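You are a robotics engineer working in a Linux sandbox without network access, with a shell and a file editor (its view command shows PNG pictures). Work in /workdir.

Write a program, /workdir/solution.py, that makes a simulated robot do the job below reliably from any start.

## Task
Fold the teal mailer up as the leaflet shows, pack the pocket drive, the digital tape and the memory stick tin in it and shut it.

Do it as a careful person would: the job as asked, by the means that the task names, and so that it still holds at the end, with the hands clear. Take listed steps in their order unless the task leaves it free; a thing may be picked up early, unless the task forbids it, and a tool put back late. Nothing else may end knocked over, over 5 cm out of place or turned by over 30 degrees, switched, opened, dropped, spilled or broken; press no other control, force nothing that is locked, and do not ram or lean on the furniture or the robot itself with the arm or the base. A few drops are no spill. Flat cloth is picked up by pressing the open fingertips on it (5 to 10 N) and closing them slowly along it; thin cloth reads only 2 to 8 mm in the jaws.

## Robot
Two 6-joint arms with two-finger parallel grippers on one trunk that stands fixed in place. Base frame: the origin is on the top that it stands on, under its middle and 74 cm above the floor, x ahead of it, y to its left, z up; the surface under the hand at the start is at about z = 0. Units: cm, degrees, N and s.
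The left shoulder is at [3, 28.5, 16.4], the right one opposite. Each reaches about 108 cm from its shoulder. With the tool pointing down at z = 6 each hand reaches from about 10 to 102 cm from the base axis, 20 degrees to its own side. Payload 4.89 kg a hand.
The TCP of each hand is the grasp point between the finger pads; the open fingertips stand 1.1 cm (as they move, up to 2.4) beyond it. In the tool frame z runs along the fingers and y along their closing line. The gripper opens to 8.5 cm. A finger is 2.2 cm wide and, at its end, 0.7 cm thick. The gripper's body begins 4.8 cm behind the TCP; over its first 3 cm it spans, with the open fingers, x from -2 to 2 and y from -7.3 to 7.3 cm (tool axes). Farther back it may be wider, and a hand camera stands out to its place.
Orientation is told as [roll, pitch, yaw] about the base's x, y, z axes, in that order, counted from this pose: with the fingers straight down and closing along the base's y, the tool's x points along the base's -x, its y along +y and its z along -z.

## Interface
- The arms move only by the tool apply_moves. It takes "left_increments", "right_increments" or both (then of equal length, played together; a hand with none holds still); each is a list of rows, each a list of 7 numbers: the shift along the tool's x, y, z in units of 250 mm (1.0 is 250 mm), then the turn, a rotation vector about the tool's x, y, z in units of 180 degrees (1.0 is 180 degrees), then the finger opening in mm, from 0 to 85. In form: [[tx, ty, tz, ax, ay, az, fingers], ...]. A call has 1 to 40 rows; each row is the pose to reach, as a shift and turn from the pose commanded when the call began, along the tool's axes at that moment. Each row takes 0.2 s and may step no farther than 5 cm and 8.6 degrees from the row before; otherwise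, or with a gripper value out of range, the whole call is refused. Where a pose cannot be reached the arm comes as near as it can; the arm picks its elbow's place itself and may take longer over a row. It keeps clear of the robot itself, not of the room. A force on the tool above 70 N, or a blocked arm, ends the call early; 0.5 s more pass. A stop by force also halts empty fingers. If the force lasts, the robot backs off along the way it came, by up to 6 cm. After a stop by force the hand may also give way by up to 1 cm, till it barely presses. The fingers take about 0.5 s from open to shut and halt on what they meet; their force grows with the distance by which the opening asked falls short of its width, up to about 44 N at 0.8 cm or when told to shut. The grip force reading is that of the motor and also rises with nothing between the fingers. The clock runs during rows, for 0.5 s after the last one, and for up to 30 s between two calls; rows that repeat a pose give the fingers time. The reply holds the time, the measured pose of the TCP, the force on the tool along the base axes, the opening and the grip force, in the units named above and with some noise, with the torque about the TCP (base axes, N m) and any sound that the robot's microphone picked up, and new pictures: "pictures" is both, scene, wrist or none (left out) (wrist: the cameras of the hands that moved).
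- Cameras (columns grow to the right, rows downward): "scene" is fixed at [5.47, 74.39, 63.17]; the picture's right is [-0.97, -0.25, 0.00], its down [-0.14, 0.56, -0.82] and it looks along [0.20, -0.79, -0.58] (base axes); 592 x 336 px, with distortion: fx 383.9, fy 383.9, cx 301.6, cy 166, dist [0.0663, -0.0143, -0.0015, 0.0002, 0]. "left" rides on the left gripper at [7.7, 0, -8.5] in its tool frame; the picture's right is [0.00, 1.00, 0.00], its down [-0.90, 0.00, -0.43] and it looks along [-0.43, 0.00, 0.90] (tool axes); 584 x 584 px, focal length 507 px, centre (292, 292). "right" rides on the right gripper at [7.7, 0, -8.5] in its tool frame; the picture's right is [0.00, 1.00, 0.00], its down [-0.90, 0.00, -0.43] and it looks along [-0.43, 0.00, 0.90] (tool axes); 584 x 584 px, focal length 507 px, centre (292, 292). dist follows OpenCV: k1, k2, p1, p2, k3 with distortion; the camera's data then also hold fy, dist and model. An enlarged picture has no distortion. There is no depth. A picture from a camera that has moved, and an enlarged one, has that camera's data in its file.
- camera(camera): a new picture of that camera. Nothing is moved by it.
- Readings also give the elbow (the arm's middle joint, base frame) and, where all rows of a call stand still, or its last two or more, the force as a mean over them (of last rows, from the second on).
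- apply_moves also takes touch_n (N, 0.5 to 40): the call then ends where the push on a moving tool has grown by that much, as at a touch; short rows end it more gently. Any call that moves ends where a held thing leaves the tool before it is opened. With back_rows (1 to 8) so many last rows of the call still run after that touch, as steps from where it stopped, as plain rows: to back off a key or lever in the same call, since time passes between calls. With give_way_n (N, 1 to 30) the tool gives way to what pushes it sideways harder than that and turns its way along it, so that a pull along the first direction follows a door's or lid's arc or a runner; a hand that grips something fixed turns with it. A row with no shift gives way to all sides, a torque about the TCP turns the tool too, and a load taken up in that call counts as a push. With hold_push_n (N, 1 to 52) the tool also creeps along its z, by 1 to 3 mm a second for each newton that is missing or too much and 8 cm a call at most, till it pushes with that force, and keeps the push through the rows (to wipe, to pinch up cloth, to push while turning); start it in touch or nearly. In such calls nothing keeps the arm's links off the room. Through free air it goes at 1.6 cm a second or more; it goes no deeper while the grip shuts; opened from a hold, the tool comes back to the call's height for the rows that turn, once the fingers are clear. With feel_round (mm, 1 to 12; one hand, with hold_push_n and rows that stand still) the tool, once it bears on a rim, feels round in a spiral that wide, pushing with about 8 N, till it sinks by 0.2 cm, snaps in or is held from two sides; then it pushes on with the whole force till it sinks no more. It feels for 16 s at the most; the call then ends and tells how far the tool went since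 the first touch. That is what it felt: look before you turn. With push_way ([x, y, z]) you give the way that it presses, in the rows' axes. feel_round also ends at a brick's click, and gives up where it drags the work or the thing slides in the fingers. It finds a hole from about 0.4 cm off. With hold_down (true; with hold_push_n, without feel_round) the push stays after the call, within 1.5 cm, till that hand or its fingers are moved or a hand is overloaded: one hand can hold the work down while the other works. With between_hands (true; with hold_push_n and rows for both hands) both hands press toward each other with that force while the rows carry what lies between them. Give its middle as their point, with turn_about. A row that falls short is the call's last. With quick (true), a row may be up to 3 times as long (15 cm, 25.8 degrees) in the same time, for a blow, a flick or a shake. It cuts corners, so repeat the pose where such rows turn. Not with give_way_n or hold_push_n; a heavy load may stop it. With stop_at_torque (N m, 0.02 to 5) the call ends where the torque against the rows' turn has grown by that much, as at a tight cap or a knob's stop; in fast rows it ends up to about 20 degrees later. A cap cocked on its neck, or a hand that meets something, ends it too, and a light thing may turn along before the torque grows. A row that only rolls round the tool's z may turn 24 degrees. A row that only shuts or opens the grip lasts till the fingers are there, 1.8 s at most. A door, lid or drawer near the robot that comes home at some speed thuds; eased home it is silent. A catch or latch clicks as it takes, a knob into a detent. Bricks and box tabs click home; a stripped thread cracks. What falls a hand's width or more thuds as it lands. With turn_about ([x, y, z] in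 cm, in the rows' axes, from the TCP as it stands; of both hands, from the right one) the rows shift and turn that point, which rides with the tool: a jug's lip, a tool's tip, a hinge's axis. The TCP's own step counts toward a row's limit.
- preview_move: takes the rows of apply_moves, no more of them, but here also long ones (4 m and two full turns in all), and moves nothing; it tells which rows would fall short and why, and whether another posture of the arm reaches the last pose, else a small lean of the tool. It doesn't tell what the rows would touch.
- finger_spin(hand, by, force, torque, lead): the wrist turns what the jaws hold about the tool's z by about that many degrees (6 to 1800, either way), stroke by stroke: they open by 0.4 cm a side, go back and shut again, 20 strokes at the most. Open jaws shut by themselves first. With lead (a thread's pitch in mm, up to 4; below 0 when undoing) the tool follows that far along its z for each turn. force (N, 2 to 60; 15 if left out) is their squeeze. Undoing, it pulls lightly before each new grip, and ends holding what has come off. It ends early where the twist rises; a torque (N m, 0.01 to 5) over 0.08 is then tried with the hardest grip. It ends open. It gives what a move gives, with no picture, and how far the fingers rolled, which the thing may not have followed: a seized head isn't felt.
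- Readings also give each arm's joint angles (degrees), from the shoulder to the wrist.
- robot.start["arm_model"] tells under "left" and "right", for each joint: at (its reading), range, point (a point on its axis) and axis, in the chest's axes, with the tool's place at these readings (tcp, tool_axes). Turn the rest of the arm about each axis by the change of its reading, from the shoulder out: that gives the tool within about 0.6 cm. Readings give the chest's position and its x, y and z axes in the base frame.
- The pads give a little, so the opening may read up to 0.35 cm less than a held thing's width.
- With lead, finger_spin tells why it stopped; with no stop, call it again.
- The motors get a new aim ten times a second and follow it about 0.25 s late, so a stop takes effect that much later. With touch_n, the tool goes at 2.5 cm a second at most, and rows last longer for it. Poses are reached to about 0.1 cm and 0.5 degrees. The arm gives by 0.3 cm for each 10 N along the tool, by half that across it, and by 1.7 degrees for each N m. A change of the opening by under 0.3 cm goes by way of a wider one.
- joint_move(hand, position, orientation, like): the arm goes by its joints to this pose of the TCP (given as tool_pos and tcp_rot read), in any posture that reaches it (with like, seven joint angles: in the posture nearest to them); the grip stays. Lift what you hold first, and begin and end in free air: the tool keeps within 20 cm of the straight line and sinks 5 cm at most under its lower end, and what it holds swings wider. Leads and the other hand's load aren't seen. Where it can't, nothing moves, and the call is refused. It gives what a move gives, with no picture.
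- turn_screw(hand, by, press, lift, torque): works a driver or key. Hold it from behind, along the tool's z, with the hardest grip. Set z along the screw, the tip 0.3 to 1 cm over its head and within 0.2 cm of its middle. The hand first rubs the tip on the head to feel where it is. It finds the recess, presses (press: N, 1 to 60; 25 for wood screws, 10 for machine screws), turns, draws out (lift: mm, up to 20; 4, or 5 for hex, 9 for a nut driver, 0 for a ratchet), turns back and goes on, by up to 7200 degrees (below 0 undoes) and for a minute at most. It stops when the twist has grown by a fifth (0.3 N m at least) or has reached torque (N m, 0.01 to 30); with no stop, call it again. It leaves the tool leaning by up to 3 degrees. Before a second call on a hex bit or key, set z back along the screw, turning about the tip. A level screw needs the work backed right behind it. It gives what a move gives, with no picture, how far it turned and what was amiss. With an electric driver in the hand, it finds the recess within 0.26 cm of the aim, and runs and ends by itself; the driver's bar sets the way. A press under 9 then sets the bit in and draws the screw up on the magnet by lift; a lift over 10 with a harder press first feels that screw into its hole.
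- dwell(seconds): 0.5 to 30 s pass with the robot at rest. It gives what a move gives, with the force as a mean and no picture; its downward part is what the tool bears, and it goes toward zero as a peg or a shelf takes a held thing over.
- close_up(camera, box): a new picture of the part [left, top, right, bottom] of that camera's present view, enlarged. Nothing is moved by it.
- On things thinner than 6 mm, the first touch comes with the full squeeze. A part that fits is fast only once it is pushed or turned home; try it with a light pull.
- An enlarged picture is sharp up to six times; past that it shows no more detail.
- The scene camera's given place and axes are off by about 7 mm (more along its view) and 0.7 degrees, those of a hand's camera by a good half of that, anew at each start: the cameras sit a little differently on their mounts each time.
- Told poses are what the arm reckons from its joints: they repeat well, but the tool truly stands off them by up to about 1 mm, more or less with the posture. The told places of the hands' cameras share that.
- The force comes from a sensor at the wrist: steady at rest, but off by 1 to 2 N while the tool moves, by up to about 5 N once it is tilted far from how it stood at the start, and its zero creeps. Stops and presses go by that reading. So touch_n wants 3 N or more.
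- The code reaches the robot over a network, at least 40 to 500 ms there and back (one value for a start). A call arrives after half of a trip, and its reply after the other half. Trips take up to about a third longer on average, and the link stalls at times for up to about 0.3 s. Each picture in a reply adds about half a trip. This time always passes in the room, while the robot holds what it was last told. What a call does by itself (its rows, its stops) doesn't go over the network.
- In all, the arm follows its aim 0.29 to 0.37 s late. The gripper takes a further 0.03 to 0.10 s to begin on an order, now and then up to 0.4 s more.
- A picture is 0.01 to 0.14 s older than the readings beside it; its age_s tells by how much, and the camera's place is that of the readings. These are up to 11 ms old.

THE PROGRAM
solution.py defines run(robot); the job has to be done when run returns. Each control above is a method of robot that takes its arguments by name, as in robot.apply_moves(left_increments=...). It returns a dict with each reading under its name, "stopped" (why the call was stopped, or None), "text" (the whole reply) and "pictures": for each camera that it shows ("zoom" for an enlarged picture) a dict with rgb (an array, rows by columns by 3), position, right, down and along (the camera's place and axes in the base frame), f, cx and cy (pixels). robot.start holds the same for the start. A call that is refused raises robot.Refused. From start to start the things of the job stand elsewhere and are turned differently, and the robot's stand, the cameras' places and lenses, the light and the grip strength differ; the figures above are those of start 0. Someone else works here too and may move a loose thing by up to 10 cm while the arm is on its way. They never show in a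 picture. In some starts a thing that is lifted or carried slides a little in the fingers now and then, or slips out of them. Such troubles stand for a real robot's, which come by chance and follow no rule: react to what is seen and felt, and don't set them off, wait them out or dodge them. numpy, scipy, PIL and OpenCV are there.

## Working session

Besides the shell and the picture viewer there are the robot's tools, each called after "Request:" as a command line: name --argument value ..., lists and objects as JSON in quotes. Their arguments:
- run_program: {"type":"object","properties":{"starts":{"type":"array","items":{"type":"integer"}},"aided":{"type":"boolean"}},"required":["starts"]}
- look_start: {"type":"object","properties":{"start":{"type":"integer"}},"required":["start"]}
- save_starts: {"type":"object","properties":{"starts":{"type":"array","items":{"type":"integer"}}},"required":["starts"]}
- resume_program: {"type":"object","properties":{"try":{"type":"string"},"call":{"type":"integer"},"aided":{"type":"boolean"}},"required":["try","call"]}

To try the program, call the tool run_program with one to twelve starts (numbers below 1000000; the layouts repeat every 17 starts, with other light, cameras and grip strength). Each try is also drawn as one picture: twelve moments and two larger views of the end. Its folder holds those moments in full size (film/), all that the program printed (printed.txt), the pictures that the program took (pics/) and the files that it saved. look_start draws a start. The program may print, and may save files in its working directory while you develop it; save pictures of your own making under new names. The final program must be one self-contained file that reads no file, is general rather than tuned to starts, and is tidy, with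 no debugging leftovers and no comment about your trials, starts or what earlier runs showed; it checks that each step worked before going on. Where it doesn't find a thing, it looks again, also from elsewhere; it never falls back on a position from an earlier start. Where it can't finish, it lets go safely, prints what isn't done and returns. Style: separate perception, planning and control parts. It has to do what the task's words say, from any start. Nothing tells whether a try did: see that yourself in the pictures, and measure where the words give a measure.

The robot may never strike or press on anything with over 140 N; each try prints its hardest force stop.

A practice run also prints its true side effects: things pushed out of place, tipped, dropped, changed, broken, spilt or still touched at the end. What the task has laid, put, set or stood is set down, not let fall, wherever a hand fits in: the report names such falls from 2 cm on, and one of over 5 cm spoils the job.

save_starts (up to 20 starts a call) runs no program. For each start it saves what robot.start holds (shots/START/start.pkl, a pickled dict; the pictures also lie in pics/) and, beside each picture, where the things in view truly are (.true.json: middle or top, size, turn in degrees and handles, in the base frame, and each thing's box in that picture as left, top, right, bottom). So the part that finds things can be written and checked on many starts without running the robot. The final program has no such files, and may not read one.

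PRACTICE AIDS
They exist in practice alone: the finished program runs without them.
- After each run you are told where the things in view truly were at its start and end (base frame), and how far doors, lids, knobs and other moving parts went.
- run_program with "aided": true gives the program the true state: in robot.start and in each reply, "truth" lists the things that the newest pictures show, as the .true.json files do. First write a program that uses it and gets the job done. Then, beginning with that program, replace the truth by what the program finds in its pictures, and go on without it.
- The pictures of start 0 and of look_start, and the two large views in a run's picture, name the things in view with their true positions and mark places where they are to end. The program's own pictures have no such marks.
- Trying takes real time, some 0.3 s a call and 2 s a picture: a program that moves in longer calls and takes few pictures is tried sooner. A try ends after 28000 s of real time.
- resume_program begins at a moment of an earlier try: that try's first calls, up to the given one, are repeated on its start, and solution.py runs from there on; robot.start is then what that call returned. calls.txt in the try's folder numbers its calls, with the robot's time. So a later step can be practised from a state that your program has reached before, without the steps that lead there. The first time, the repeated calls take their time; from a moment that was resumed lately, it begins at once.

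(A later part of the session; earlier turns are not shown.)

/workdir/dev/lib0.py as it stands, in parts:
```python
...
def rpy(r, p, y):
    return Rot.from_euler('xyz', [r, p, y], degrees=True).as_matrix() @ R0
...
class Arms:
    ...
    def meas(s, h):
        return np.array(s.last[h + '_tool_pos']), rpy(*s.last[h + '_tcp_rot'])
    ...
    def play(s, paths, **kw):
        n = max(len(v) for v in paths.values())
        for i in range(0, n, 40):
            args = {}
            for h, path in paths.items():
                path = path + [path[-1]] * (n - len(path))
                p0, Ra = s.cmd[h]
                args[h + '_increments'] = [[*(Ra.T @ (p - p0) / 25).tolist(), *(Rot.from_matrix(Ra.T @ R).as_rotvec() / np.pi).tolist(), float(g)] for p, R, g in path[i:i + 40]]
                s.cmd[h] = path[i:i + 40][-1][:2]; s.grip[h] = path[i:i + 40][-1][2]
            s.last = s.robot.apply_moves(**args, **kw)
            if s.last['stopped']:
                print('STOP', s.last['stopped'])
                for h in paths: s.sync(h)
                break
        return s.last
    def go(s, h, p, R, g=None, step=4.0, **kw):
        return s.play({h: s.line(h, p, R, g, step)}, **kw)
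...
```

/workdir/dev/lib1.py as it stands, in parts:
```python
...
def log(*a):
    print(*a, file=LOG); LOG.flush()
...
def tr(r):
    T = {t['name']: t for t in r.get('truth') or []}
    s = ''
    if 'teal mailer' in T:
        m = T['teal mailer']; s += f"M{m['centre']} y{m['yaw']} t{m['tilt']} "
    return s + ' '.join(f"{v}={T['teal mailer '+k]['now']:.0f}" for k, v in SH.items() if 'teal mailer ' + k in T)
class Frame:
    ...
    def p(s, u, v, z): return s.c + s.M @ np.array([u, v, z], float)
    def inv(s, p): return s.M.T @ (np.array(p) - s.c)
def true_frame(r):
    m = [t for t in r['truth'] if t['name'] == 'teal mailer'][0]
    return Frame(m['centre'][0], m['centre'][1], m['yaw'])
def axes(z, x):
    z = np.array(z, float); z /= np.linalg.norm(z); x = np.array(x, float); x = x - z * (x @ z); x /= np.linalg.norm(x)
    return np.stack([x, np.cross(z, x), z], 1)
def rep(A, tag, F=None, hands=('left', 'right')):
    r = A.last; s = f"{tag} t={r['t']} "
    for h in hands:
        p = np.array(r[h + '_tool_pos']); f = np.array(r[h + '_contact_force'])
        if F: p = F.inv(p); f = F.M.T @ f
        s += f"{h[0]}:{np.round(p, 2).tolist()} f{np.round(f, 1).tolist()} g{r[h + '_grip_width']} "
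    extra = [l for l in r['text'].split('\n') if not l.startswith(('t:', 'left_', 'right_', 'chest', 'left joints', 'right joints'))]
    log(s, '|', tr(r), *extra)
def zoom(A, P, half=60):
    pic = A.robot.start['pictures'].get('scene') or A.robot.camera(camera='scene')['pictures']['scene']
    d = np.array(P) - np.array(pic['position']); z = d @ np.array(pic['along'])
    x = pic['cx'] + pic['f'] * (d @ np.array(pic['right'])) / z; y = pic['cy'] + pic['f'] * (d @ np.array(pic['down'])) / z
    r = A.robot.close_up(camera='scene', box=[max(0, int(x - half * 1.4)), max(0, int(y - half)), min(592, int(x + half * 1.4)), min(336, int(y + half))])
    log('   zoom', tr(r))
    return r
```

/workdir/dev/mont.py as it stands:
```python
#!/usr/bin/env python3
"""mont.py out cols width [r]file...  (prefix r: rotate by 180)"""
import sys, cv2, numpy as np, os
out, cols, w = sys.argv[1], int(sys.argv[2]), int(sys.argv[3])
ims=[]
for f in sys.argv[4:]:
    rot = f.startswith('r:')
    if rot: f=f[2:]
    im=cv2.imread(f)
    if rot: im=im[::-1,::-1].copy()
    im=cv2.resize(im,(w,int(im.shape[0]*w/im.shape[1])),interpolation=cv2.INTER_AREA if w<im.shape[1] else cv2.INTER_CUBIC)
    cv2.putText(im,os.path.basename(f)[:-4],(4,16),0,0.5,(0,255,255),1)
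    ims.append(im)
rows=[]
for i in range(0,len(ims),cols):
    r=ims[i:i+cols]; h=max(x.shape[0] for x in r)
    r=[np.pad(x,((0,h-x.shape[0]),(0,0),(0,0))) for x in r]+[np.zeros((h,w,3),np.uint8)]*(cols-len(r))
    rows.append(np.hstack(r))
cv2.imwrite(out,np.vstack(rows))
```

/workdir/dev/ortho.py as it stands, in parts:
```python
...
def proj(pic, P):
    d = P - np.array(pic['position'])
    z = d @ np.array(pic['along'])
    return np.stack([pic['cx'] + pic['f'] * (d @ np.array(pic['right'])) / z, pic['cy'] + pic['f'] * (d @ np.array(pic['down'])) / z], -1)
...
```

Request:
run_program --starts '[13]' --aided true

```text
start 13: the program ran to its end; ended at 51 s after 25 calls; force stops 1, the hardest at 70 N; side effects: masters is still touched; masters front is still touched; picture: runs/004_start13/film.png
truly, at the start (base frame, cm): teal mailer middle [17.7, 6.3, 0.2], turned 133.0 degrees; pocket drive middle [53.3, -15.2, 1.3], turned 125.0 degrees; teal mailer inside top [17.4, 6.0, 0.3], turned 133.0 degrees; digital tape middle [46.3, -20.2, 1.3], turned 125.0 degrees; memory stick tin middle [39.5, -25.0, 1.4], turned 125.0 degrees; outgoing tray middle [46.3, -20.2, 0.5], turned 125.0 degrees; teal mailer left front ear middle [33.0, 3.8, 0.2], turned to -0.0 degrees (shut 90.0, open 0.0); orange t-shirt middle [30.7, -48.3, 3.9], its own corners (two of the hem, then the upper outer ends) [[24.8, -42.5, 0.7], [31.8, -46.2, 0.6], [25.5, -56.7, 0.6], [30.8, -38.7, 0.8]], the middle of its top edge [34.3, -58.2, 0.7], 17% lying open; shirt basket middle [29.4, -48.4, 3.0], turned 140.0 degrees; teal mailer left inner wall middle [32.0, -9.2, 0.2], turned to 0.0 degrees (shut 90.0, open 0.0); teal mailer left wall top middle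 [29.4, -6.4, 0.2], turned to 0.0 degrees (shut 90.0, open 0.0); teal mailer front wall middle [24.8, 12.9, 0.2], turned to 0.0 degrees (shut 90.0, open 0.0); teal mailer left outer wall middle [26.8, -3.5, 0.2], turned to 0.0 degrees (shut 90.0, open 0.0)
truly, at the end (base frame, cm): teal mailer middle [24.9, 9.7, 0.2], turned 131.0 degrees; pocket drive middle [53.3, -15.2, 1.3], turned 125.0 degrees; digital tape middle [46.3, -20.2, 1.3], turned 125.0 degrees; memory stick tin middle [39.5, -25.0, 1.4], turned 125.0 degrees; teal mailer front wall middle [32.2, 16.1, 0.2], turned to 0.0 degrees (shut 90.0, open 0.0); teal mailer left front ear middle [40.2, 6.9, 0.2], turned to 0.0 degrees (shut 90.0, open 0.0); teal mailer right front ear middle [24.0, 25.3, 0.2], turned to 0.3 degrees (shut 90.0, open 0.0); teal mailer left outer wall middle [33.8, -0.3, 0.2], turned to 0.0 degrees (shut 90.0, open 0.0); teal mailer left wall top middle [36.4, -3.2, 0.2], turned to 0.0 degrees (shut 90.0, open 0.0); teal mailer right outer wall middle [16.1, 19.8, 0.2], turned to 0.0 degrees (shut 90.0, open 0.0); teal mailer left inner wall middle [38.9, -6.1, 0.2], turned to -0.0 degrees (shut 90.0, open 0.0); teal mailer back wall middle [17.6, 3.3, 0.2], turned to -0.0 degrees (shut 90.0, open 0.0); teal mailer left back ear middle [25.8, -5.8, 0.2], turned to 0.0 degrees (shut 90.0, open 0.0); teal mailer right inner wall middle [11.0, 25.6, 0.2], turned to 0.0 degrees (shut 90.0, open 0.0); teal mailer right back ear middle [9.7, 12.6, 0.2], turned to 0.0 degrees (shut 90.0, open 0.0); teal mailer left lid wing middle [18.0, -11.5, 0.2], turned to 0.0 degrees (shut 90.0, open 0.0)
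truly, parts that move: teal mailer left front ear turns from 90 (shut) to 0 (open) degrees: -0 at the start, -0 to 0.1 on the way, 0 at the end; teal mailer left inner wall turns from 90 (shut) to 0 (open) degrees: 0 at the start, 0 to 0 on the way, -0 at the end; teal mailer left wall top turns from 90 (shut) to 0 (open) degrees: 0 at the start, 0 to 0 on the way, 0 at the end; teal mailer front wall turns from 90 (shut) to 0 (open) degrees: 0 at the start, 0 to 0 on the way, 0 at the end; teal mailer left outer wall turns from 90 (shut) to 0 (open) degrees: 0 at the start, 0 to 0 on the way, 0 at the end; teal mailer right front ear turns from 90 (shut) to 0 (open) degrees: -0 at the start, -0 to 0.3 on the way, 0.3 at the end; teal mailer right outer wall turns from 90 (shut) to 0 (open) degrees: 0 at the start, 0 to 0 on the way, 0 at the end; teal mailer back wall turns from 90 (shut) to 0 (open) degrees: -0 at the start, -0 to -0 on the way, -0 at the end
STOP stopped in row 6 (right hand): the force on the tool changed by as much as was asked; the commanded pose now lies on the row's line, as far along as the tool got
STOP stopped in row 9 (left hand): the force on the tool changed by as much as was asked; the commanded pose now lies on the row's line, as far along as the tool got
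STOP stopped in row 12 (left hand): the force on the tool passed its limit at 70 N (the readings are from after the stop); the commanded pose is now the measured one
STOP stopped in row 13 (left hand): the force on the tool changed by as much as was asked; the commanded pose now lies on the row's line, as far along as the tool got
```

```bash
cd /workdir; cat > dev/last.sh <<'EOF'
ls -d /workdir/runs/* | sort | tail -${1:-1}
EOF
chmod +x dev/last.sh; D=$(dev/last.sh); cat $D/log.txt; dev/mont.py tmp/m.png 3 500 $(ls $D/pics/*.png | grep -v 000_)
```

```text
above t=6.9 l:[5.77, -35.86, 24.96] f[-0.6, -0.1, -0.2] g8.53 r:[-2.97, 0.04, 12.02] f[-0.3, -0.4, -0.2] g7.0  | M[17.7, 6.3, 0.2] y133.0 t0 F=0 B=-0 L=-0 lfe=-0 rfe=-0 lbe=0 rbe=0 lo=0 ro=0 lt=0 li=0
near t=8.5 l:[5.77, -35.85, 24.97] f[-0.3, 0.1, -0.2] g8.53 r:[-2.98, -0.05, 3.06] f[0.1, -0.2, 0.3] g7.0  | M[17.7, 6.3, 0.2] y133.0 t0 F=0 B=-0 L=-0 lfe=-0 rfe=-0 lbe=0 rbe=0 lo=0 ro=0 lt=0 li=0
touch t=10.6 l:[5.77, -35.85, 24.97] f[-0.3, 0.3, -0.1] g8.53 r:[-3.01, -0.04, 1.91] f[-0.4, -0.0, 1.5] g7.04  | M[17.7, 6.3, 0.2] y133.0 t0 F=0 B=0 L=-0 lfe=0 rfe=0 lbe=0 rbe=0 lo=0 ro=0 lt=-0 li=-0 stopped in row 6 (right hand): the force on the tool changed by as much as was asked; the commanded pose now lies on the row's line, as far along as the tool got
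push t=12.8 l:[5.77, -35.85, 24.97] f[-0.4, 0.3, -0.3] g8.53 r:[-3.0, -0.07, 1.87] f[-0.8, 1.4, 8.0] g7.08  | M[17.7, 6.3, 0.2] y133.0 t0 F=0 B=0 L=-0 lfe=0 rfe=0 lbe=0 rbe=0 lo=0 ro=0 lt=-0 li=-0
dragged t=17.1 l:[15.53, -17.04, 24.97] f[-0.1, -0.3, -0.5] g8.53 r:[-2.98, 0.07, 1.87] f[0.3, 3.3, 7.0] g7.12  | M[24.9, 9.7, 0.2] y131.0 t0 F=0 B=-0 lfe=0 rfe=0 lbe=0 rbe=0 lo=0 ro=-0 lt=0 rt=-0 li=0
   zoom M[24.9, 9.7, 0.2] y131.0 t0 F=0 B=-0 lfe=0 rfe=0 lbe=0 rbe=0 lo=0 ro=-0 lt=0 rt=-0 li=0
hold t=19.6 l:[9.17, -27.97, 24.97] f[-0.3, -0.2, -0.2] g8.53 r:[-5.79, -7.74, 1.78] f[0.4, 4.9, 14.9] g7.28  | M[24.9, 9.7, 0.2] y131.0 t0 F=0 B=-0 lfe=0 rfe=0 lbe=0 rbe=0 lo=0 ro=0 lt=0 rt=-0 li=0
L above t=24.2 l:[4.94, -18.13, 11.51] f[-0.8, 0.9, 0.3] g0.0 r:[-5.78, -7.75, 1.79] f[0.8, 4.4, 15.1] g7.24  | M[24.9, 9.7, 0.2] y131.0 t0 F=0 B=-0 lfe=0 rfe=0 lbe=0 rbe=0 lo=0 ro=0 lt=0 rt=-0 li=-0
L near t=25.8 l:[5.01, -18.09, 4.02] f[-1.7, 1.2, 1.0] g0.0 r:[-5.78, -7.75, 1.79] f[1.0, 4.5, 14.8] g7.24  | M[24.9, 9.7, 0.2] y131.0 t0 F=0 B=-0 lfe=0 rfe=0 lbe=0 lo=0 ro=0 lt=0 rt=-0 li=-0 ri=0
L touch t=28.9 l:[4.98, -18.14, 1.67] f[-1.0, 1.1, 0.9] g0.0 r:[-5.79, -7.76, 1.79] f[0.8, 4.2, 15.0] g7.24  | M[24.9, 9.7, 0.2] y131.0 t0 F=0 B=-0 lfe=0 rfe=0 lbe=0 lo=0 ro=0 lt=0 rt=-0 li=-0 ri=0 stopped in row 9 (left hand): the force on the tool changed by as much as was asked; the commanded pose now lies on the row's line, as far along as the tool got
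corner [  4.98261694 -15.98531086   0.14156637]
   zoom M[24.9, 9.7, 0.2] y131.0 t0 F=0 B=-0 lfe=0 rfe=0 lbe=0 lo=0 ro=0 lt=0 rt=-0 li=-0 ri=0
L vert t=32.8 l:[4.99, -15.95, 5.03] f[0.4, -0.6, -0.3] g0.0 r:[-5.79, -7.76, 1.79] f[0.8, 4.2, 15.2] g7.24  | M[24.9, 9.7, 0.2] y131.0 t0 F=0 B=-0 lfe=0 rfe=0 lbe=0 lo=0 ro=0 lt=0 rt=-0 li=-0 ri=0
L touch t=35.8 l:[4.96, -16.01, 2.4] f[2.3, 1.6, 9.6] g0.0 r:[-5.79, -7.77, 1.86] f[1.6, 1.4, 5.0] g7.08  | M[24.9, 9.7, 0.2] y131.0 t0 F=0 B=-0 lfe=0 rfe=0 lbe=0 lo=0 ro=0 lt=0 rt=-0 li=-0 ri=0 stops so far: 1, the hardest at 70 N stopped in row 12 (left hand): the force on the tool passed its limit at 70 N (the readings are from after the stop); the commanded pose is now the measured one
L up t=37.1 l:[4.97, -16.01, 2.5] f[0.2, -0.1, 0.2] g0.0 r:[-5.79, -7.77, 1.87] f[1.4, 1.6, 4.6] g7.08  | M[24.9, 9.7, 0.2] y131.0 t0 F=0 B=-0 lfe=0 rfe=0 lbe=0 lo=0 ro=-0 lt=0 rt=-0 li=-0 ri=0 stops so far: 1, the hardest at 70 N
L edge t=40.6 l:[4.99, -13.81, 2.65] f[0.1, 0.0, 2.7] g0.0 r:[-5.79, -7.78, 1.88] f[1.2, 1.6, 2.7] g7.04  | M[24.9, 9.7, 0.2] y131.0 t0 F=-0 B=-0 lfe=0 rfe=0 lbe=0 lo=0 ro=0 lt=0 rt=-0 li=-0 ri=0 stops so far: 1, the hardest at 70 N stopped in row 13 (left hand): the force on the tool changed by as much as was asked; the commanded pose now lies on the row's line, as far along as the tool got
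   zoom M[24.9, 9.7, 0.2] y131.0 t0 F=-0 B=-0 lfe=0 rfe=0 lbe=0 lo=0 ro=0 lt=0 rt=-0 li=-0 ri=0
a5 t=42.5 l:[4.98, -13.81, 2.84] f[0.3, -0.3, -0.1] g0.0 r:[-5.81, -7.79, 1.88] f[1.0, 1.3, 2.8] g7.04  | M[24.9, 9.7, 0.2] y131.0 t0 F=0 B=-0 lfe=0 rfe=0 lbe=0 lo=0 ro=0 lt=0 rt=-0 li=-0 ri=0 stops so far: 1, the hardest at 70 N
a10 t=43.9 l:[5.01, -13.67, 3.43] f[-0.1, -0.4, -0.2] g0.0 r:[-5.81, -7.79, 1.88] f[0.8, 1.1, 2.8] g7.04  | M[24.9, 9.7, 0.2] y131.0 t0 F=0 B=-0 lfe=0 rfe=0 lbe=0 lo=0 ro=0 lt=0 rt=-0 li=-0 ri=0 stops so far: 1, the hardest at 70 N
a20 t=45.7 l:[5.02, -13.37, 4.49] f[-0.2, -0.1, -0.1] g0.0 r:[-5.81, -7.79, 1.88] f[0.9, 1.2, 3.0] g7.04  | M[24.9, 9.7, 0.2] y131.0 t0 F=0 B=-0 lfe=0 rfe=0 lbe=0 lo=0 ro=0 lt=-0 rt=-0 li=-0 ri=0 stops so far: 1, the hardest at 70 N
a30 t=47.5 l:[4.98, -12.81, 5.48] f[-0.3, -0.2, -0.7] g0.0 r:[-5.81, -7.79, 1.88] f[0.6, 1.2, 2.6] g7.04  | M[24.9, 9.7, 0.2] y131.0 t0 F=0 B=-0 lfe=0 rfe=0 lbe=0 lo=0 ro=0 lt=-0 rt=-0 li=-0 ri=0 stops so far: 1, the hardest at 70 N
a45 t=49.7 l:[4.99, -11.71, 6.81] f[0.2, -0.3, -0.4] g0.0 r:[-5.81, -7.79, 1.88] f[0.8, 1.3, 2.8] g7.04  | M[24.9, 9.7, 0.2] y131.0 t0 F=0 B=-0 lfe=0 rfe=0 lbe=0 lo=0 ro=0 lt=0 rt=-0 li=-0 ri=0 stops so far: 1, the hardest at 70 N
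   zoom M[24.9, 9.7, 0.2] y131.0 t0 F=0 B=-0 lfe=0 rfe=0 lbe=0 lo=0 ro=0 lt=0 rt=-0 li=-0 ri=0
```

View /workdir/tmp/m.png

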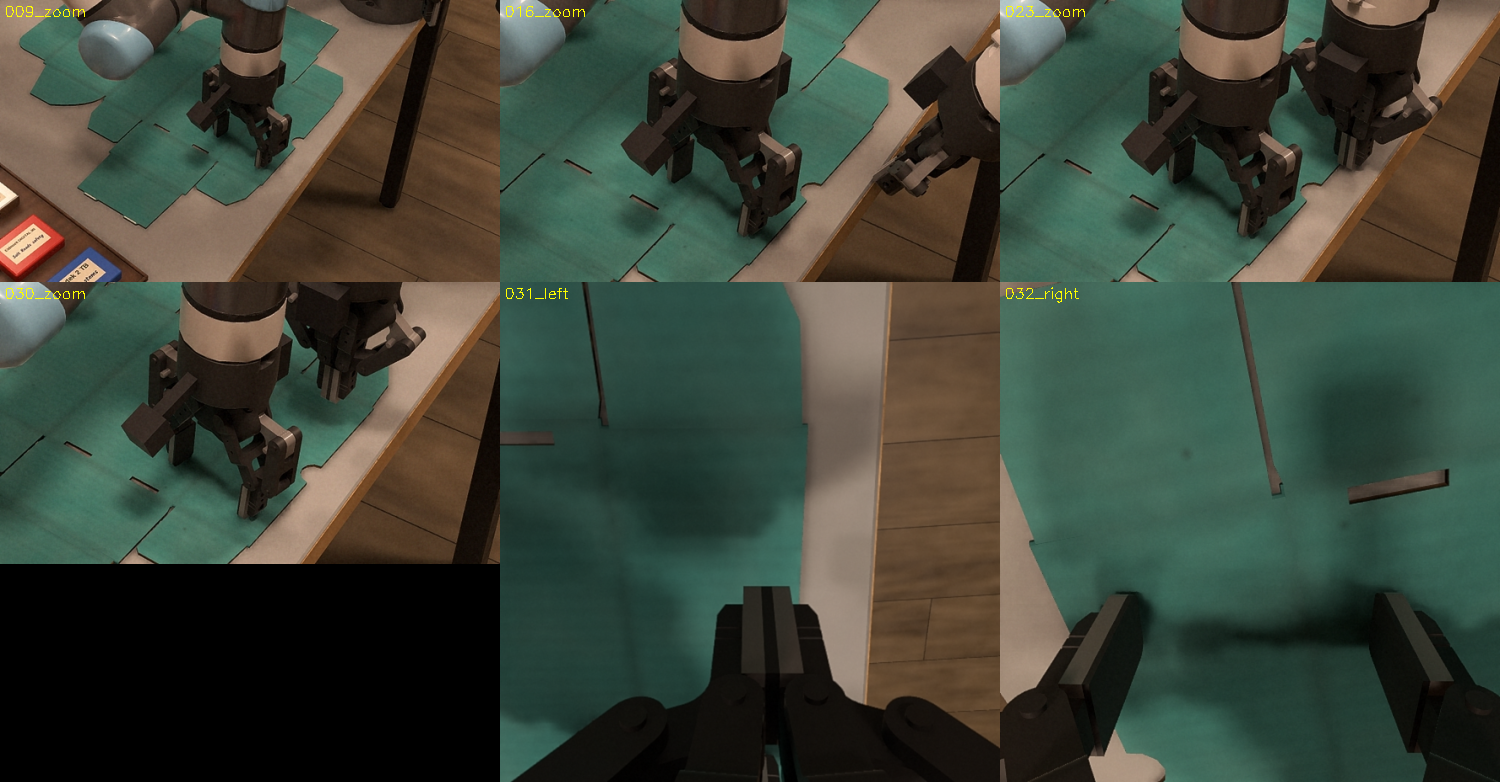

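```bash
cd /workdir; sed -i "s/print('STOP', s.last\['stopped'\])/pass/" dev/lib0.py; cat dev/lib0.py dev/lib1.py > solution.py; cat >> solution.py <<'EOF'
def run(robot):
    A = Arms(robot); F = true_frame(robot.start)
    pic = robot.start['pictures']['scene']
    C = np.array(pic['position']) + 75 * np.array(pic['along'])
    p0, Rr = A.cmd['right']
    A.go('left', [35, 35, 25], A.cmd['left'][1])
    dn = np.array(pic['down']); al = np.array(pic['along']); rt = np.array(pic['right'])
    k = 0
    for x, g in ((-al, 85), (-al, 0), (rt, 0)):
        x = -x if abs(x @ al) > 0.5 else x
        A.go('right', C + 5 * dn, axes(dn, x), g); A.play({'right': [(*A.cmd['right'], g)]*3}); rep(A, 'show', None, ['right'])
        r = zoom(A, C, 85); pickle.dump((r, A.last), open(f'g{k}.pkl', 'wb')); k += 1
        if g == 0: zoom(A, C + 6 * dn, 20)
    A.go('right', [45,-15,25], Rr, 70)
    R = F.M @ axes([0,0,-1], [-1,0,0])
    A.go('right', F.p(-6,1,12), R, 70)
    A.go('right', F.p(-6,1,2.4), R)
    A.play({'right': [(*A.cmd['right'], 70)]*8}, hold_push_n=8, hold_down=True); rep(A, 'hold', F)
    t = np.radians(6)
    R = F.M @ axes([0,np.sin(t),-np.cos(t)], [1,0,0])
    sgn = -np.sign((F.M.T @ R[:,1])[1])
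    off = np.array([0, sgn*4.25, 1.1])
    tip = lambda u,v,z: F.p(u,v,z) - R @ off
    def rp(tag):
        r = A.last
        log(tag, np.round(F.inv(A.meas('left')[0] + A.meas('left')[1] @ off),2), np.round(F.M.T @ r['left_contact_force'],1), r['left_grip_width'], np.round(F.M.T @ r['right_contact_force'],1), tr(r)[:62], (r['stopped'] or '')[:60])
    A.go('left', tip(6,-14.5,10), R, 85)
    A.go('left', tip(6,-14.5,0.5), R, 85); rp('near')
    A.go('left', tip(6,-14.5,-0.5), R, step=0.06, touch_n=3); rp('touch')
    z = F.inv(A.meas('left')[0] + R @ off)[2] + 0.02
    for v in (-13.5, -13.3, -13.2, -13.1, -13.0):
        A.go('left', tip(6,v,z), R, step=0.1); rp(f'v{v}')
    zoom(A, F.p(2,-8,3), 35)
    for a in (3, 10, 20, 30, 45, 60):
        t = np.radians(a)
        A.go('left', tip(6, -6.15 - 6.85*np.cos(t), z + 6.85*np.sin(t)*0.95), R, step=0.3); rp(f'a{a}')
    zoom(A, F.p(2,-8,3), 35)
    for v, zz in ((-6.45, 4), (-4.5, 4), (-2.5, 3), (-0.8, 2)):
        A.go('left', tip(6, v, zz), R, step=0.8); rp(f'push{v}')
        A.go('left', tip(6, -13, zz), R, step=2); rp(f'released')
        A.last = robot.dwell(seconds=2); rp('2s')
    zoom(A, F.p(2,-8,3), 35)
    A.last = robot.dwell(seconds=10); rp('10s')
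EOF
```

```text
(no output)
```

Request:
run_program --starts '[13]' --aided true

```text
start 13: the program ran to its end; ended at 103 s after 46 calls; force stops 0; side effects: masters is still touched; picture: runs/005_start13/film.png
truly, at the start (base frame, cm): teal mailer middle [17.7, 6.3, 0.2], turned 133.0 degrees; pocket drive middle [53.3, -15.2, 1.3], turned 125.0 degrees; teal mailer inside top [17.4, 6.0, 0.3], turned 133.0 degrees; digital tape middle [46.3, -20.2, 1.3], turned 125.0 degrees; memory stick tin middle [39.5, -25.0, 1.4], turned 125.0 degrees; outgoing tray middle [46.3, -20.2, 0.5], turned 125.0 degrees; teal mailer left front ear middle [33.0, 3.8, 0.2], turned to -0.0 degrees (shut 90.0, open 0.0); orange t-shirt middle [30.7, -48.3, 3.9], its own corners (two of the hem, then the upper outer ends) [[24.8, -42.5, 0.7], [31.8, -46.2, 0.6], [25.5, -56.7, 0.6], [30.8, -38.7, 0.8]], the middle of its top edge [34.3, -58.2, 0.7], 17% lying open; shirt basket middle [29.4, -48.4, 3.0], turned 140.0 degrees; teal mailer left inner wall middle [32.0, -9.2, 0.2], turned to 0.0 degrees (shut 90.0, open 0.0); teal mailer left wall top middle [29.4, -6.4, 0.2], turned to 0.0 degrees (shut 90.0, open 0.0); teal mailer front wall middle [24.8, 12.9, 0.2], turned to 0.0 degrees (shut 90.0, open 0.0); teal mailer left outer wall middle [26.8, -3.5, 0.2], turned to 0.0 degrees (shut 90.0, open 0.0)
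truly, at the end (base frame, cm): teal mailer middle [17.7, 6.3, 0.2], turned 133.0 degrees; pocket drive middle [53.3, -15.2, 1.3], turned 125.0 degrees; teal mailer inside top [17.4, 6.0, 0.3], turned 133.0 degrees; digital tape middle [46.3, -20.2, 1.3], turned 125.0 degrees; memory stick tin middle [39.5, -25.0, 1.4], turned 125.0 degrees; teal mailer front wall middle [24.7, 12.9, 0.2], turned to 0.4 degrees (shut 90.0, open 0.0); teal mailer right front ear middle [16.3, 21.8, 0.2], turned to -0.0 degrees (shut 90.0, open 0.0); teal mailer left outer wall middle [26.8, -3.5, 0.2], turned to 0.0 degrees (shut 90.0, open 0.0); teal mailer left back ear middle [19.0, -9.2, 0.2], turned to 0.0 degrees (shut 90.0, open 0.0); teal mailer back wall middle [10.6, -0.4, 0.2], turned to 0.0 degrees (shut 90.0, open 0.0); teal mailer left wall top middle [29.5, -6.3, 0.2], turned to -0.0 degrees (shut 90.0, open 0.0); teal mailer right outer wall middle [8.5, 16.1, 0.2], turned to 0.0 degrees (shut 90.0, open 0.0); teal mailer left front ear middle [33.0, 3.9, 0.2], turned to -0.0 degrees (shut 90.0, open 0.0); teal mailer right wall top middle [5.8, 18.9, 0.2], turned to -0.0 degrees (shut 90.0, open 0.0); teal mailer left inner wall middle [32.1, -9.1, 0.2], turned to -0.0 degrees (shut 90.0, open 0.0); teal mailer right inner wall middle [3.2, 21.7, 0.2], turned to -0.0 degrees (shut 90.0, open 0.0)
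truly, parts that move: teal mailer left front ear turns from 90 (shut) to 0 (open) degrees: -0 at the start, -0 to -0 on the way, -0 at the end; teal mailer left inner wall turns from 90 (shut) to 0 (open) degrees: 0 at the start, 0 to 0 on the way, -0 at the end; teal mailer left wall top turns from 90 (shut) to 0 (open) degrees: 0 at the start, 0 to 0 on the way, -0 at the end; teal mailer front wall turns from 90 (shut) to 0 (open) degrees: 0 at the start, 0 to 2.1 on the way, 0.4 at the end; teal mailer left outer wall turns from 90 (shut) to 0 (open) degrees: 0 at the start, 0 to 0 on the way, 0 at the end; teal mailer right front ear turns from 90 (shut) to 0 (open) degrees: -0 at the start, -0 to -0 on the way, -0 at the end; teal mailer right outer wall turns from 90 (shut) to 0 (open) degrees: 0 at the start, 0 to 0 on the way, 0 at the end; teal mailer right wall top turns from 90 (shut) to 0 (open) degrees: 0 at the start, 0 to 0 on the way, -0 at the end
```

```bash
cd /workdir; D=$(dev/last.sh); cat $D/log.txt | cut -c1-200 | grep -v zoom; dev/mont.py tmp/m.png 3 580 $(ls $D/pics/*.png | grep -v 000_)
```

```text
show t=7.4 r:[76.06, -12.45, 50.42] f[0.1, 0.7, -1.8] g8.53  | M[17.7, 6.3, 0.2] y133.0 t0 F=0 lfe=-0 rfe=-0 ro=0 rt=0 ri=0
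show t=11.4 r:[75.94, -12.43, 50.42] f[-0.2, 0.5, -1.1] g0.0  | M[17.7, 6.3, 0.2] y133.0 t0 F=0 lfe=-0 rfe=-0 ro=0 rt=0 ri=0
show t=17.4 r:[76.01, -12.43, 50.45] f[0.1, 0.6, -1.4] g0.0  | M[17.7, 6.3, 0.2] y133.0 t0 F=0 lfe=-0 rfe=-0 ro=0 rt=0 ri=0
hold t=30.9 l:[9.13, -32.19, 25.02] f[-0.4, 0.2, -0.5] g8.53 r:[-6.04, 0.93, 1.87] f[-0.6, 1.8, 9.3] g7.12  | M[17.7, 6.3, 0.2] y133.0 t0 F=0 B=0 L=-0 lfe=0 lbe=0 rbe=0 lo=0 ro=0 lt=-0 li=-0 lw=0
near [  5.98 -14.45   0.54] [-0.3  0.6  0.3] 8.53 [-0.4  1.8  7.3] M[17.7, 6.3, 0.2] y133.0 t0 F=0 B=0 lfe=0 rfe=-0 lbe=0 lo=0 ro 
touch [  6.   -14.45   0.03] [-0.   0.4  1.4] 8.53 [-0.5  1.8  7.2] M[17.7, 6.3, 0.2] y133.0 t0 F=0 B=0 lfe=0 rfe=-0 lbe=0 lo=0 ro stopped in row 12 (left hand): the force on the tool changed
v-13.5 [  5.96 -13.61   0.04] [-0.3 -0.   0.1] 8.53 [-0.6  1.9  7.2] M[17.7, 6.3, 0.2] y133.0 t0 F=0 B=0 lfe=0 rfe=-0 lbe=0 lo=0 ro 
v-13.3 [  5.99 -13.35   0.06] [-0.4 -0.6  0. ] 8.53 [-0.6  1.8  7.2] M[17.7, 6.3, 0.2] y133.0 t0 F=0 B=0 lfe=0 rfe=-0 lbe=0 lo=0 ro 
v-13.2 [  5.94 -13.27   0.03] [-0.4 -0.6  0. ] 8.53 [-0.6  1.7  7.3] M[17.7, 6.3, 0.2] y133.0 t0 F=0 B=0 lfe=0 rfe=-0 lbe=0 lo=0 ro 
v-13.1 [  6.   -13.16   0.04] [ 0.4 -2.3  0.1] 8.53 [-0.8  2.   7. ] M[17.7, 6.3, 0.2] y133.0 t0 F=0 B=0 lfe=0 rfe=-0 lbe=0 lo=0 ro 
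v-13.0 [  6.04 -13.12   0.05] [ 0.6 -4.   0.2] 8.53 [-1.   1.6  8.6] M[17.7, 6.3, 0.2] y133.0 t0 F=0 B=0 lfe=0 rfe=-0 lbe=0 lo=0 ro 
a3 [  6.04 -13.11   0.32] [ 0.7 -3.5 -0.9] 8.53 [-0.6  1.8  8.3] M[17.7, 6.3, 0.2] y133.0 t0 F=2 B=0 lfe=0 rfe=-0 lbe=0 lo=0 ro 
a10 [  5.98 -12.98   1.16] [-0.4 -0.  -0.7] 8.53 [-0.8  2.   8.9] M[17.6, 6.3, 0.2] y133.0 t0 F=0 B=0 lfe=0 rfe=-0 lbe=0 lo=0 ro 
a20 [  6.01 -12.67   2.27] [-0.6 -0.2  0.1] 8.53 [-0.8  2.1  8.9] M[17.6, 6.3, 0.2] y133.0 t0 F=0 B=0 lfe=0 rfe=-0 lbe=0 lo=0 ro 
a30 [  6.05 -12.13   3.32] [-0.1  0.2 -0.6] 8.53 [-0.8  2.   8.7] M[17.6, 6.3, 0.2] y133.0 t0 F=0 B=0 lfe=0 rfe=-0 lbe=0 lo=0 ro 
a45 [  6.04 -11.07   4.66] [-0.5  0.1  0.3] 8.53 [-0.8  1.9  8.6] M[17.6, 6.3, 0.2] y133.0 t0 F=0 B=0 lfe=0 rfe=-0 lbe=0 lo=0 ro 
a60 [ 6.01 -9.7   5.71] [-0.5 -0.1  0.2] 8.53 [-0.8  1.7  8.5] M[17.6, 6.3, 0.2] y133.0 t0 F=0 B=0 lfe=0 rfe=-0 lbe=0 lo=0 ro 
push-6.45 [ 6.05 -6.51  4.  ] [-0.2  0.3  0.1] 8.53 [-0.7  1.7  8.8] M[17.6, 6.3, 0.2] y133.0 t0 F=0 B=0 lfe=0 rfe=-0 lbe=0 rbe=0 l 
released [  5.98 -13.04   3.95] [-0.2  0.4  0.1] 8.53 [-1.   1.9  8.7] M[17.6, 6.3, 0.2] y133.0 t0 F=0 B=0 lfe=0 rfe=-0 lbe=0 lo=0 ro 
2s [  5.99 -13.05   3.96] [-0.2  0.5 -0.3] 8.53 [-0.9  1.8  8.7] M[17.6, 6.3, 0.2] y133.0 t0 F=0 B=0 lfe=0 rfe=-0 lbe=0 lo=0 ro 
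push-4.5 [ 6.04 -4.6   4.01] [-0.4  0.1 -0.4] 8.53 [-1.   1.7  8.6] M[17.6, 6.3, 0.2] y133.0 t0 F=0 B=0 lfe=0 rfe=-0 lbe=0 rbe=0 l 
released [  6.   -13.06   4.  ] [-0.6 -0.2 -0.1] 8.53 [-0.7  1.6  8.7] M[17.7, 6.3, 0.2] y133.0 t0 F=0 B=0 lfe=0 rfe=-0 lbe=0 lo=0 ro 
2s [  6.01 -13.06   4.01] [-0.6  0.3 -0.2] 8.53 [-1.   1.5  8.8] M[17.7, 6.3, 0.2] y133.0 t0 F=0 B=0 lfe=0 rfe=-0 lbe=0 lo=0 ro 
push-2.5 [ 5.99 -2.59  2.99] [-0.2  0.1  0. ] 8.53 [-1.1  1.3  8.7] M[17.7, 6.3, 0.2] y133.0 t0 F=0 B=0 lfe=0 rfe=-0 lbe=0 rbe=0 l 
released [  6.03 -13.01   2.95] [-0.5  0.8  0.5] 8.53 [-0.7  1.5  8.5] M[17.7, 6.3, 0.2] y133.0 t0 F=0 B=0 lfe=-0 rfe=-0 lbe=0 lo=0 r 
2s [  6.03 -13.02   2.97] [-0.2  0.6  0.2] 8.53 [-0.8  1.3  8.5] M[17.7, 6.3, 0.2] y133.0 t0 F=0 B=0 lfe=-0 rfe=-0 lbe=0 lo=0 r 
push-0.8 [ 6.07 -0.87  2.07] [-0.6 -0.2  0.3] 8.53 [-0.6  1.3  9.1] M[17.7, 6.3, 0.2] y133.0 t0 F=0 B=0 lfe=-0 rfe=-0 lbe=0 rbe=0  
released [  6.03 -13.07   1.97] [-0.4  0.5  0.4] 8.53 [-0.6  1.   9. ] M[17.7, 6.3, 0.2] y133.0 t0 F=0 B=0 lfe=-0 rfe=-0 lbe=0 lo=0 r 
2s [  6.03 -13.09   1.99] [-0.4  0.3  0.1] 8.53 [-0.8  1.2  8.9] M[17.7, 6.3, 0.2] y133.0 t0 F=0 B=0 lfe=-0 rfe=-0 lbe=0 lo=0 r 
10s [  6.03 -13.09   1.99] [-0.4  0.8  0.4] 8.53 [-0.5  0.9  8.9] M[17.7, 6.3, 0.2] y133.0 t0 F=0 B=0 lfe=-0 rfe=-0 lbe=0 lo=0 r 
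```

View /workdir/tmp/m.png

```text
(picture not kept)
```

Request:
save_starts --starts '[30,47,64,81,98]'

```text
shots/30: start.pkl, pics/000_scene.true.json, pics/000_right.true.json, pics/000_left.true.json
shots/47: start.pkl, pics/000_scene.true.json, pics/000_right.true.json, pics/000_left.true.json
shots/64: start.pkl, pics/000_scene.true.json, pics/000_right.true.json, pics/000_left.true.json
shots/81: start.pkl, pics/000_scene.true.json, pics/000_right.true.json, pics/000_left.true.json
shots/98: start.pkl, pics/000_scene.true.json, pics/000_right.true.json, pics/000_left.true.json
```

```bash
cd /workdir; python3 -c "
import json,pickle
for i in (13,30,47,64,81,98):
    T={}
    for c in ['scene','left','right']:
        for t in json.load(open(f'shots/{i}/pics/000_{c}.true.json'))['things']: T[t['name']]=t
    d=pickle.load(open(f'shots/{i}/start.pkl','rb'))
    print('==',i, d['left_tool_pos'], d['right_tool_pos'], d['pictures']['scene']['position'],d['pictures']['scene']['f'], T['teal mailer']['centre'],T['teal mailer']['yaw'],T['digital tape']['centre'])
"
python3 - <<'EOF'
import pickle, numpy as np, cv2, sys
sys.path.insert(0,'/workdir/dev')
from lib0 import *; from ortho import proj
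ims=[]
for k,(ax) in enumerate((1,1,0)):
    r,l=pickle.load(open(f'/workdir/runs/005_start13/g{k}.pkl','rb'))
    p=np.array(l['right_tool_pos']); R=rpy(*l['right_tcp_rot']); s=22
    U,V=np.meshgrid(np.arange(-11,11,1/s),np.arange(-20,5,1/s))
    m=proj(r['pictures']['zoom'],p+U[...,None]*R[:,ax]+V[...,None]*R[:,2]).astype(np.float32)
    im=cv2.remap(r['pictures']['zoom']['rgb'][:,:,::-1].copy(),m[...,0],m[...,1],cv2.INTER_CUBIC)
    im=np.clip(im*1.6,0,255).astype(np.uint8)
    for u in range(-10,11,2):
        cv2.putText(im,str(u),((u+11)*s-5,12),0,0.4,(0,255,255))
        for v in range(-20,5,2):
            cv2.circle(im,((u+11)*s,(v+20)*s),1,(0,255,255),-1); cv2.putText(im,str(v),(0,(v+20)*s),0,0.4,(0,255,255))
    ims.append(im)
cv2.imwrite('/workdir/tmp/m.png',np.hstack(ims))
EOF
```

```text
== 13 [55.28, 9.63, 24.73] [54.78, -32.25, 23.28] [128.01 -22.94 103.67] 447.1 [17.7, 6.3, 0.2] 133.0 [46.3, -20.2, 1.3]
== 30 [55.66, 6.75, 30.29] [65.8, -46.43, 24.53] [115.91 -24.1   82.31] 447.1 [17.7, 6.3, 0.2] 133.0 [46.3, -20.2, 1.3]
== 47 [54.87, 11.69, 27.01] [50.82, -40.23, 28.37] [106.45 -16.15  78.84] 432.5 [17.7, 6.3, 0.2] 133.0 [46.3, -20.2, 1.3]
== 64 [53.95, 15.46, 31.04] [61.15, -44.98, 29.44] [116.05 -40.34 123.39] 447.1 [17.7, 6.3, 0.2] 133.0 [46.3, -20.2, 1.3]
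== 81 [62.05, 5.58, 24.55] [49.46, -33.25, 23.94] [ 88.11 -17.92  91.59] 346.3 [17.7, 6.3, 0.2] 133.0 [46.3, -20.1, 1.3]
== 98 [55.18, 10.14, 32.57] [46.4, -39.1, 30.65] [103.45 -36.72  69.65] 436.8 [17.7, 6.3, 0.2] 133.0 [46.3, -20.2, 1.3]
```

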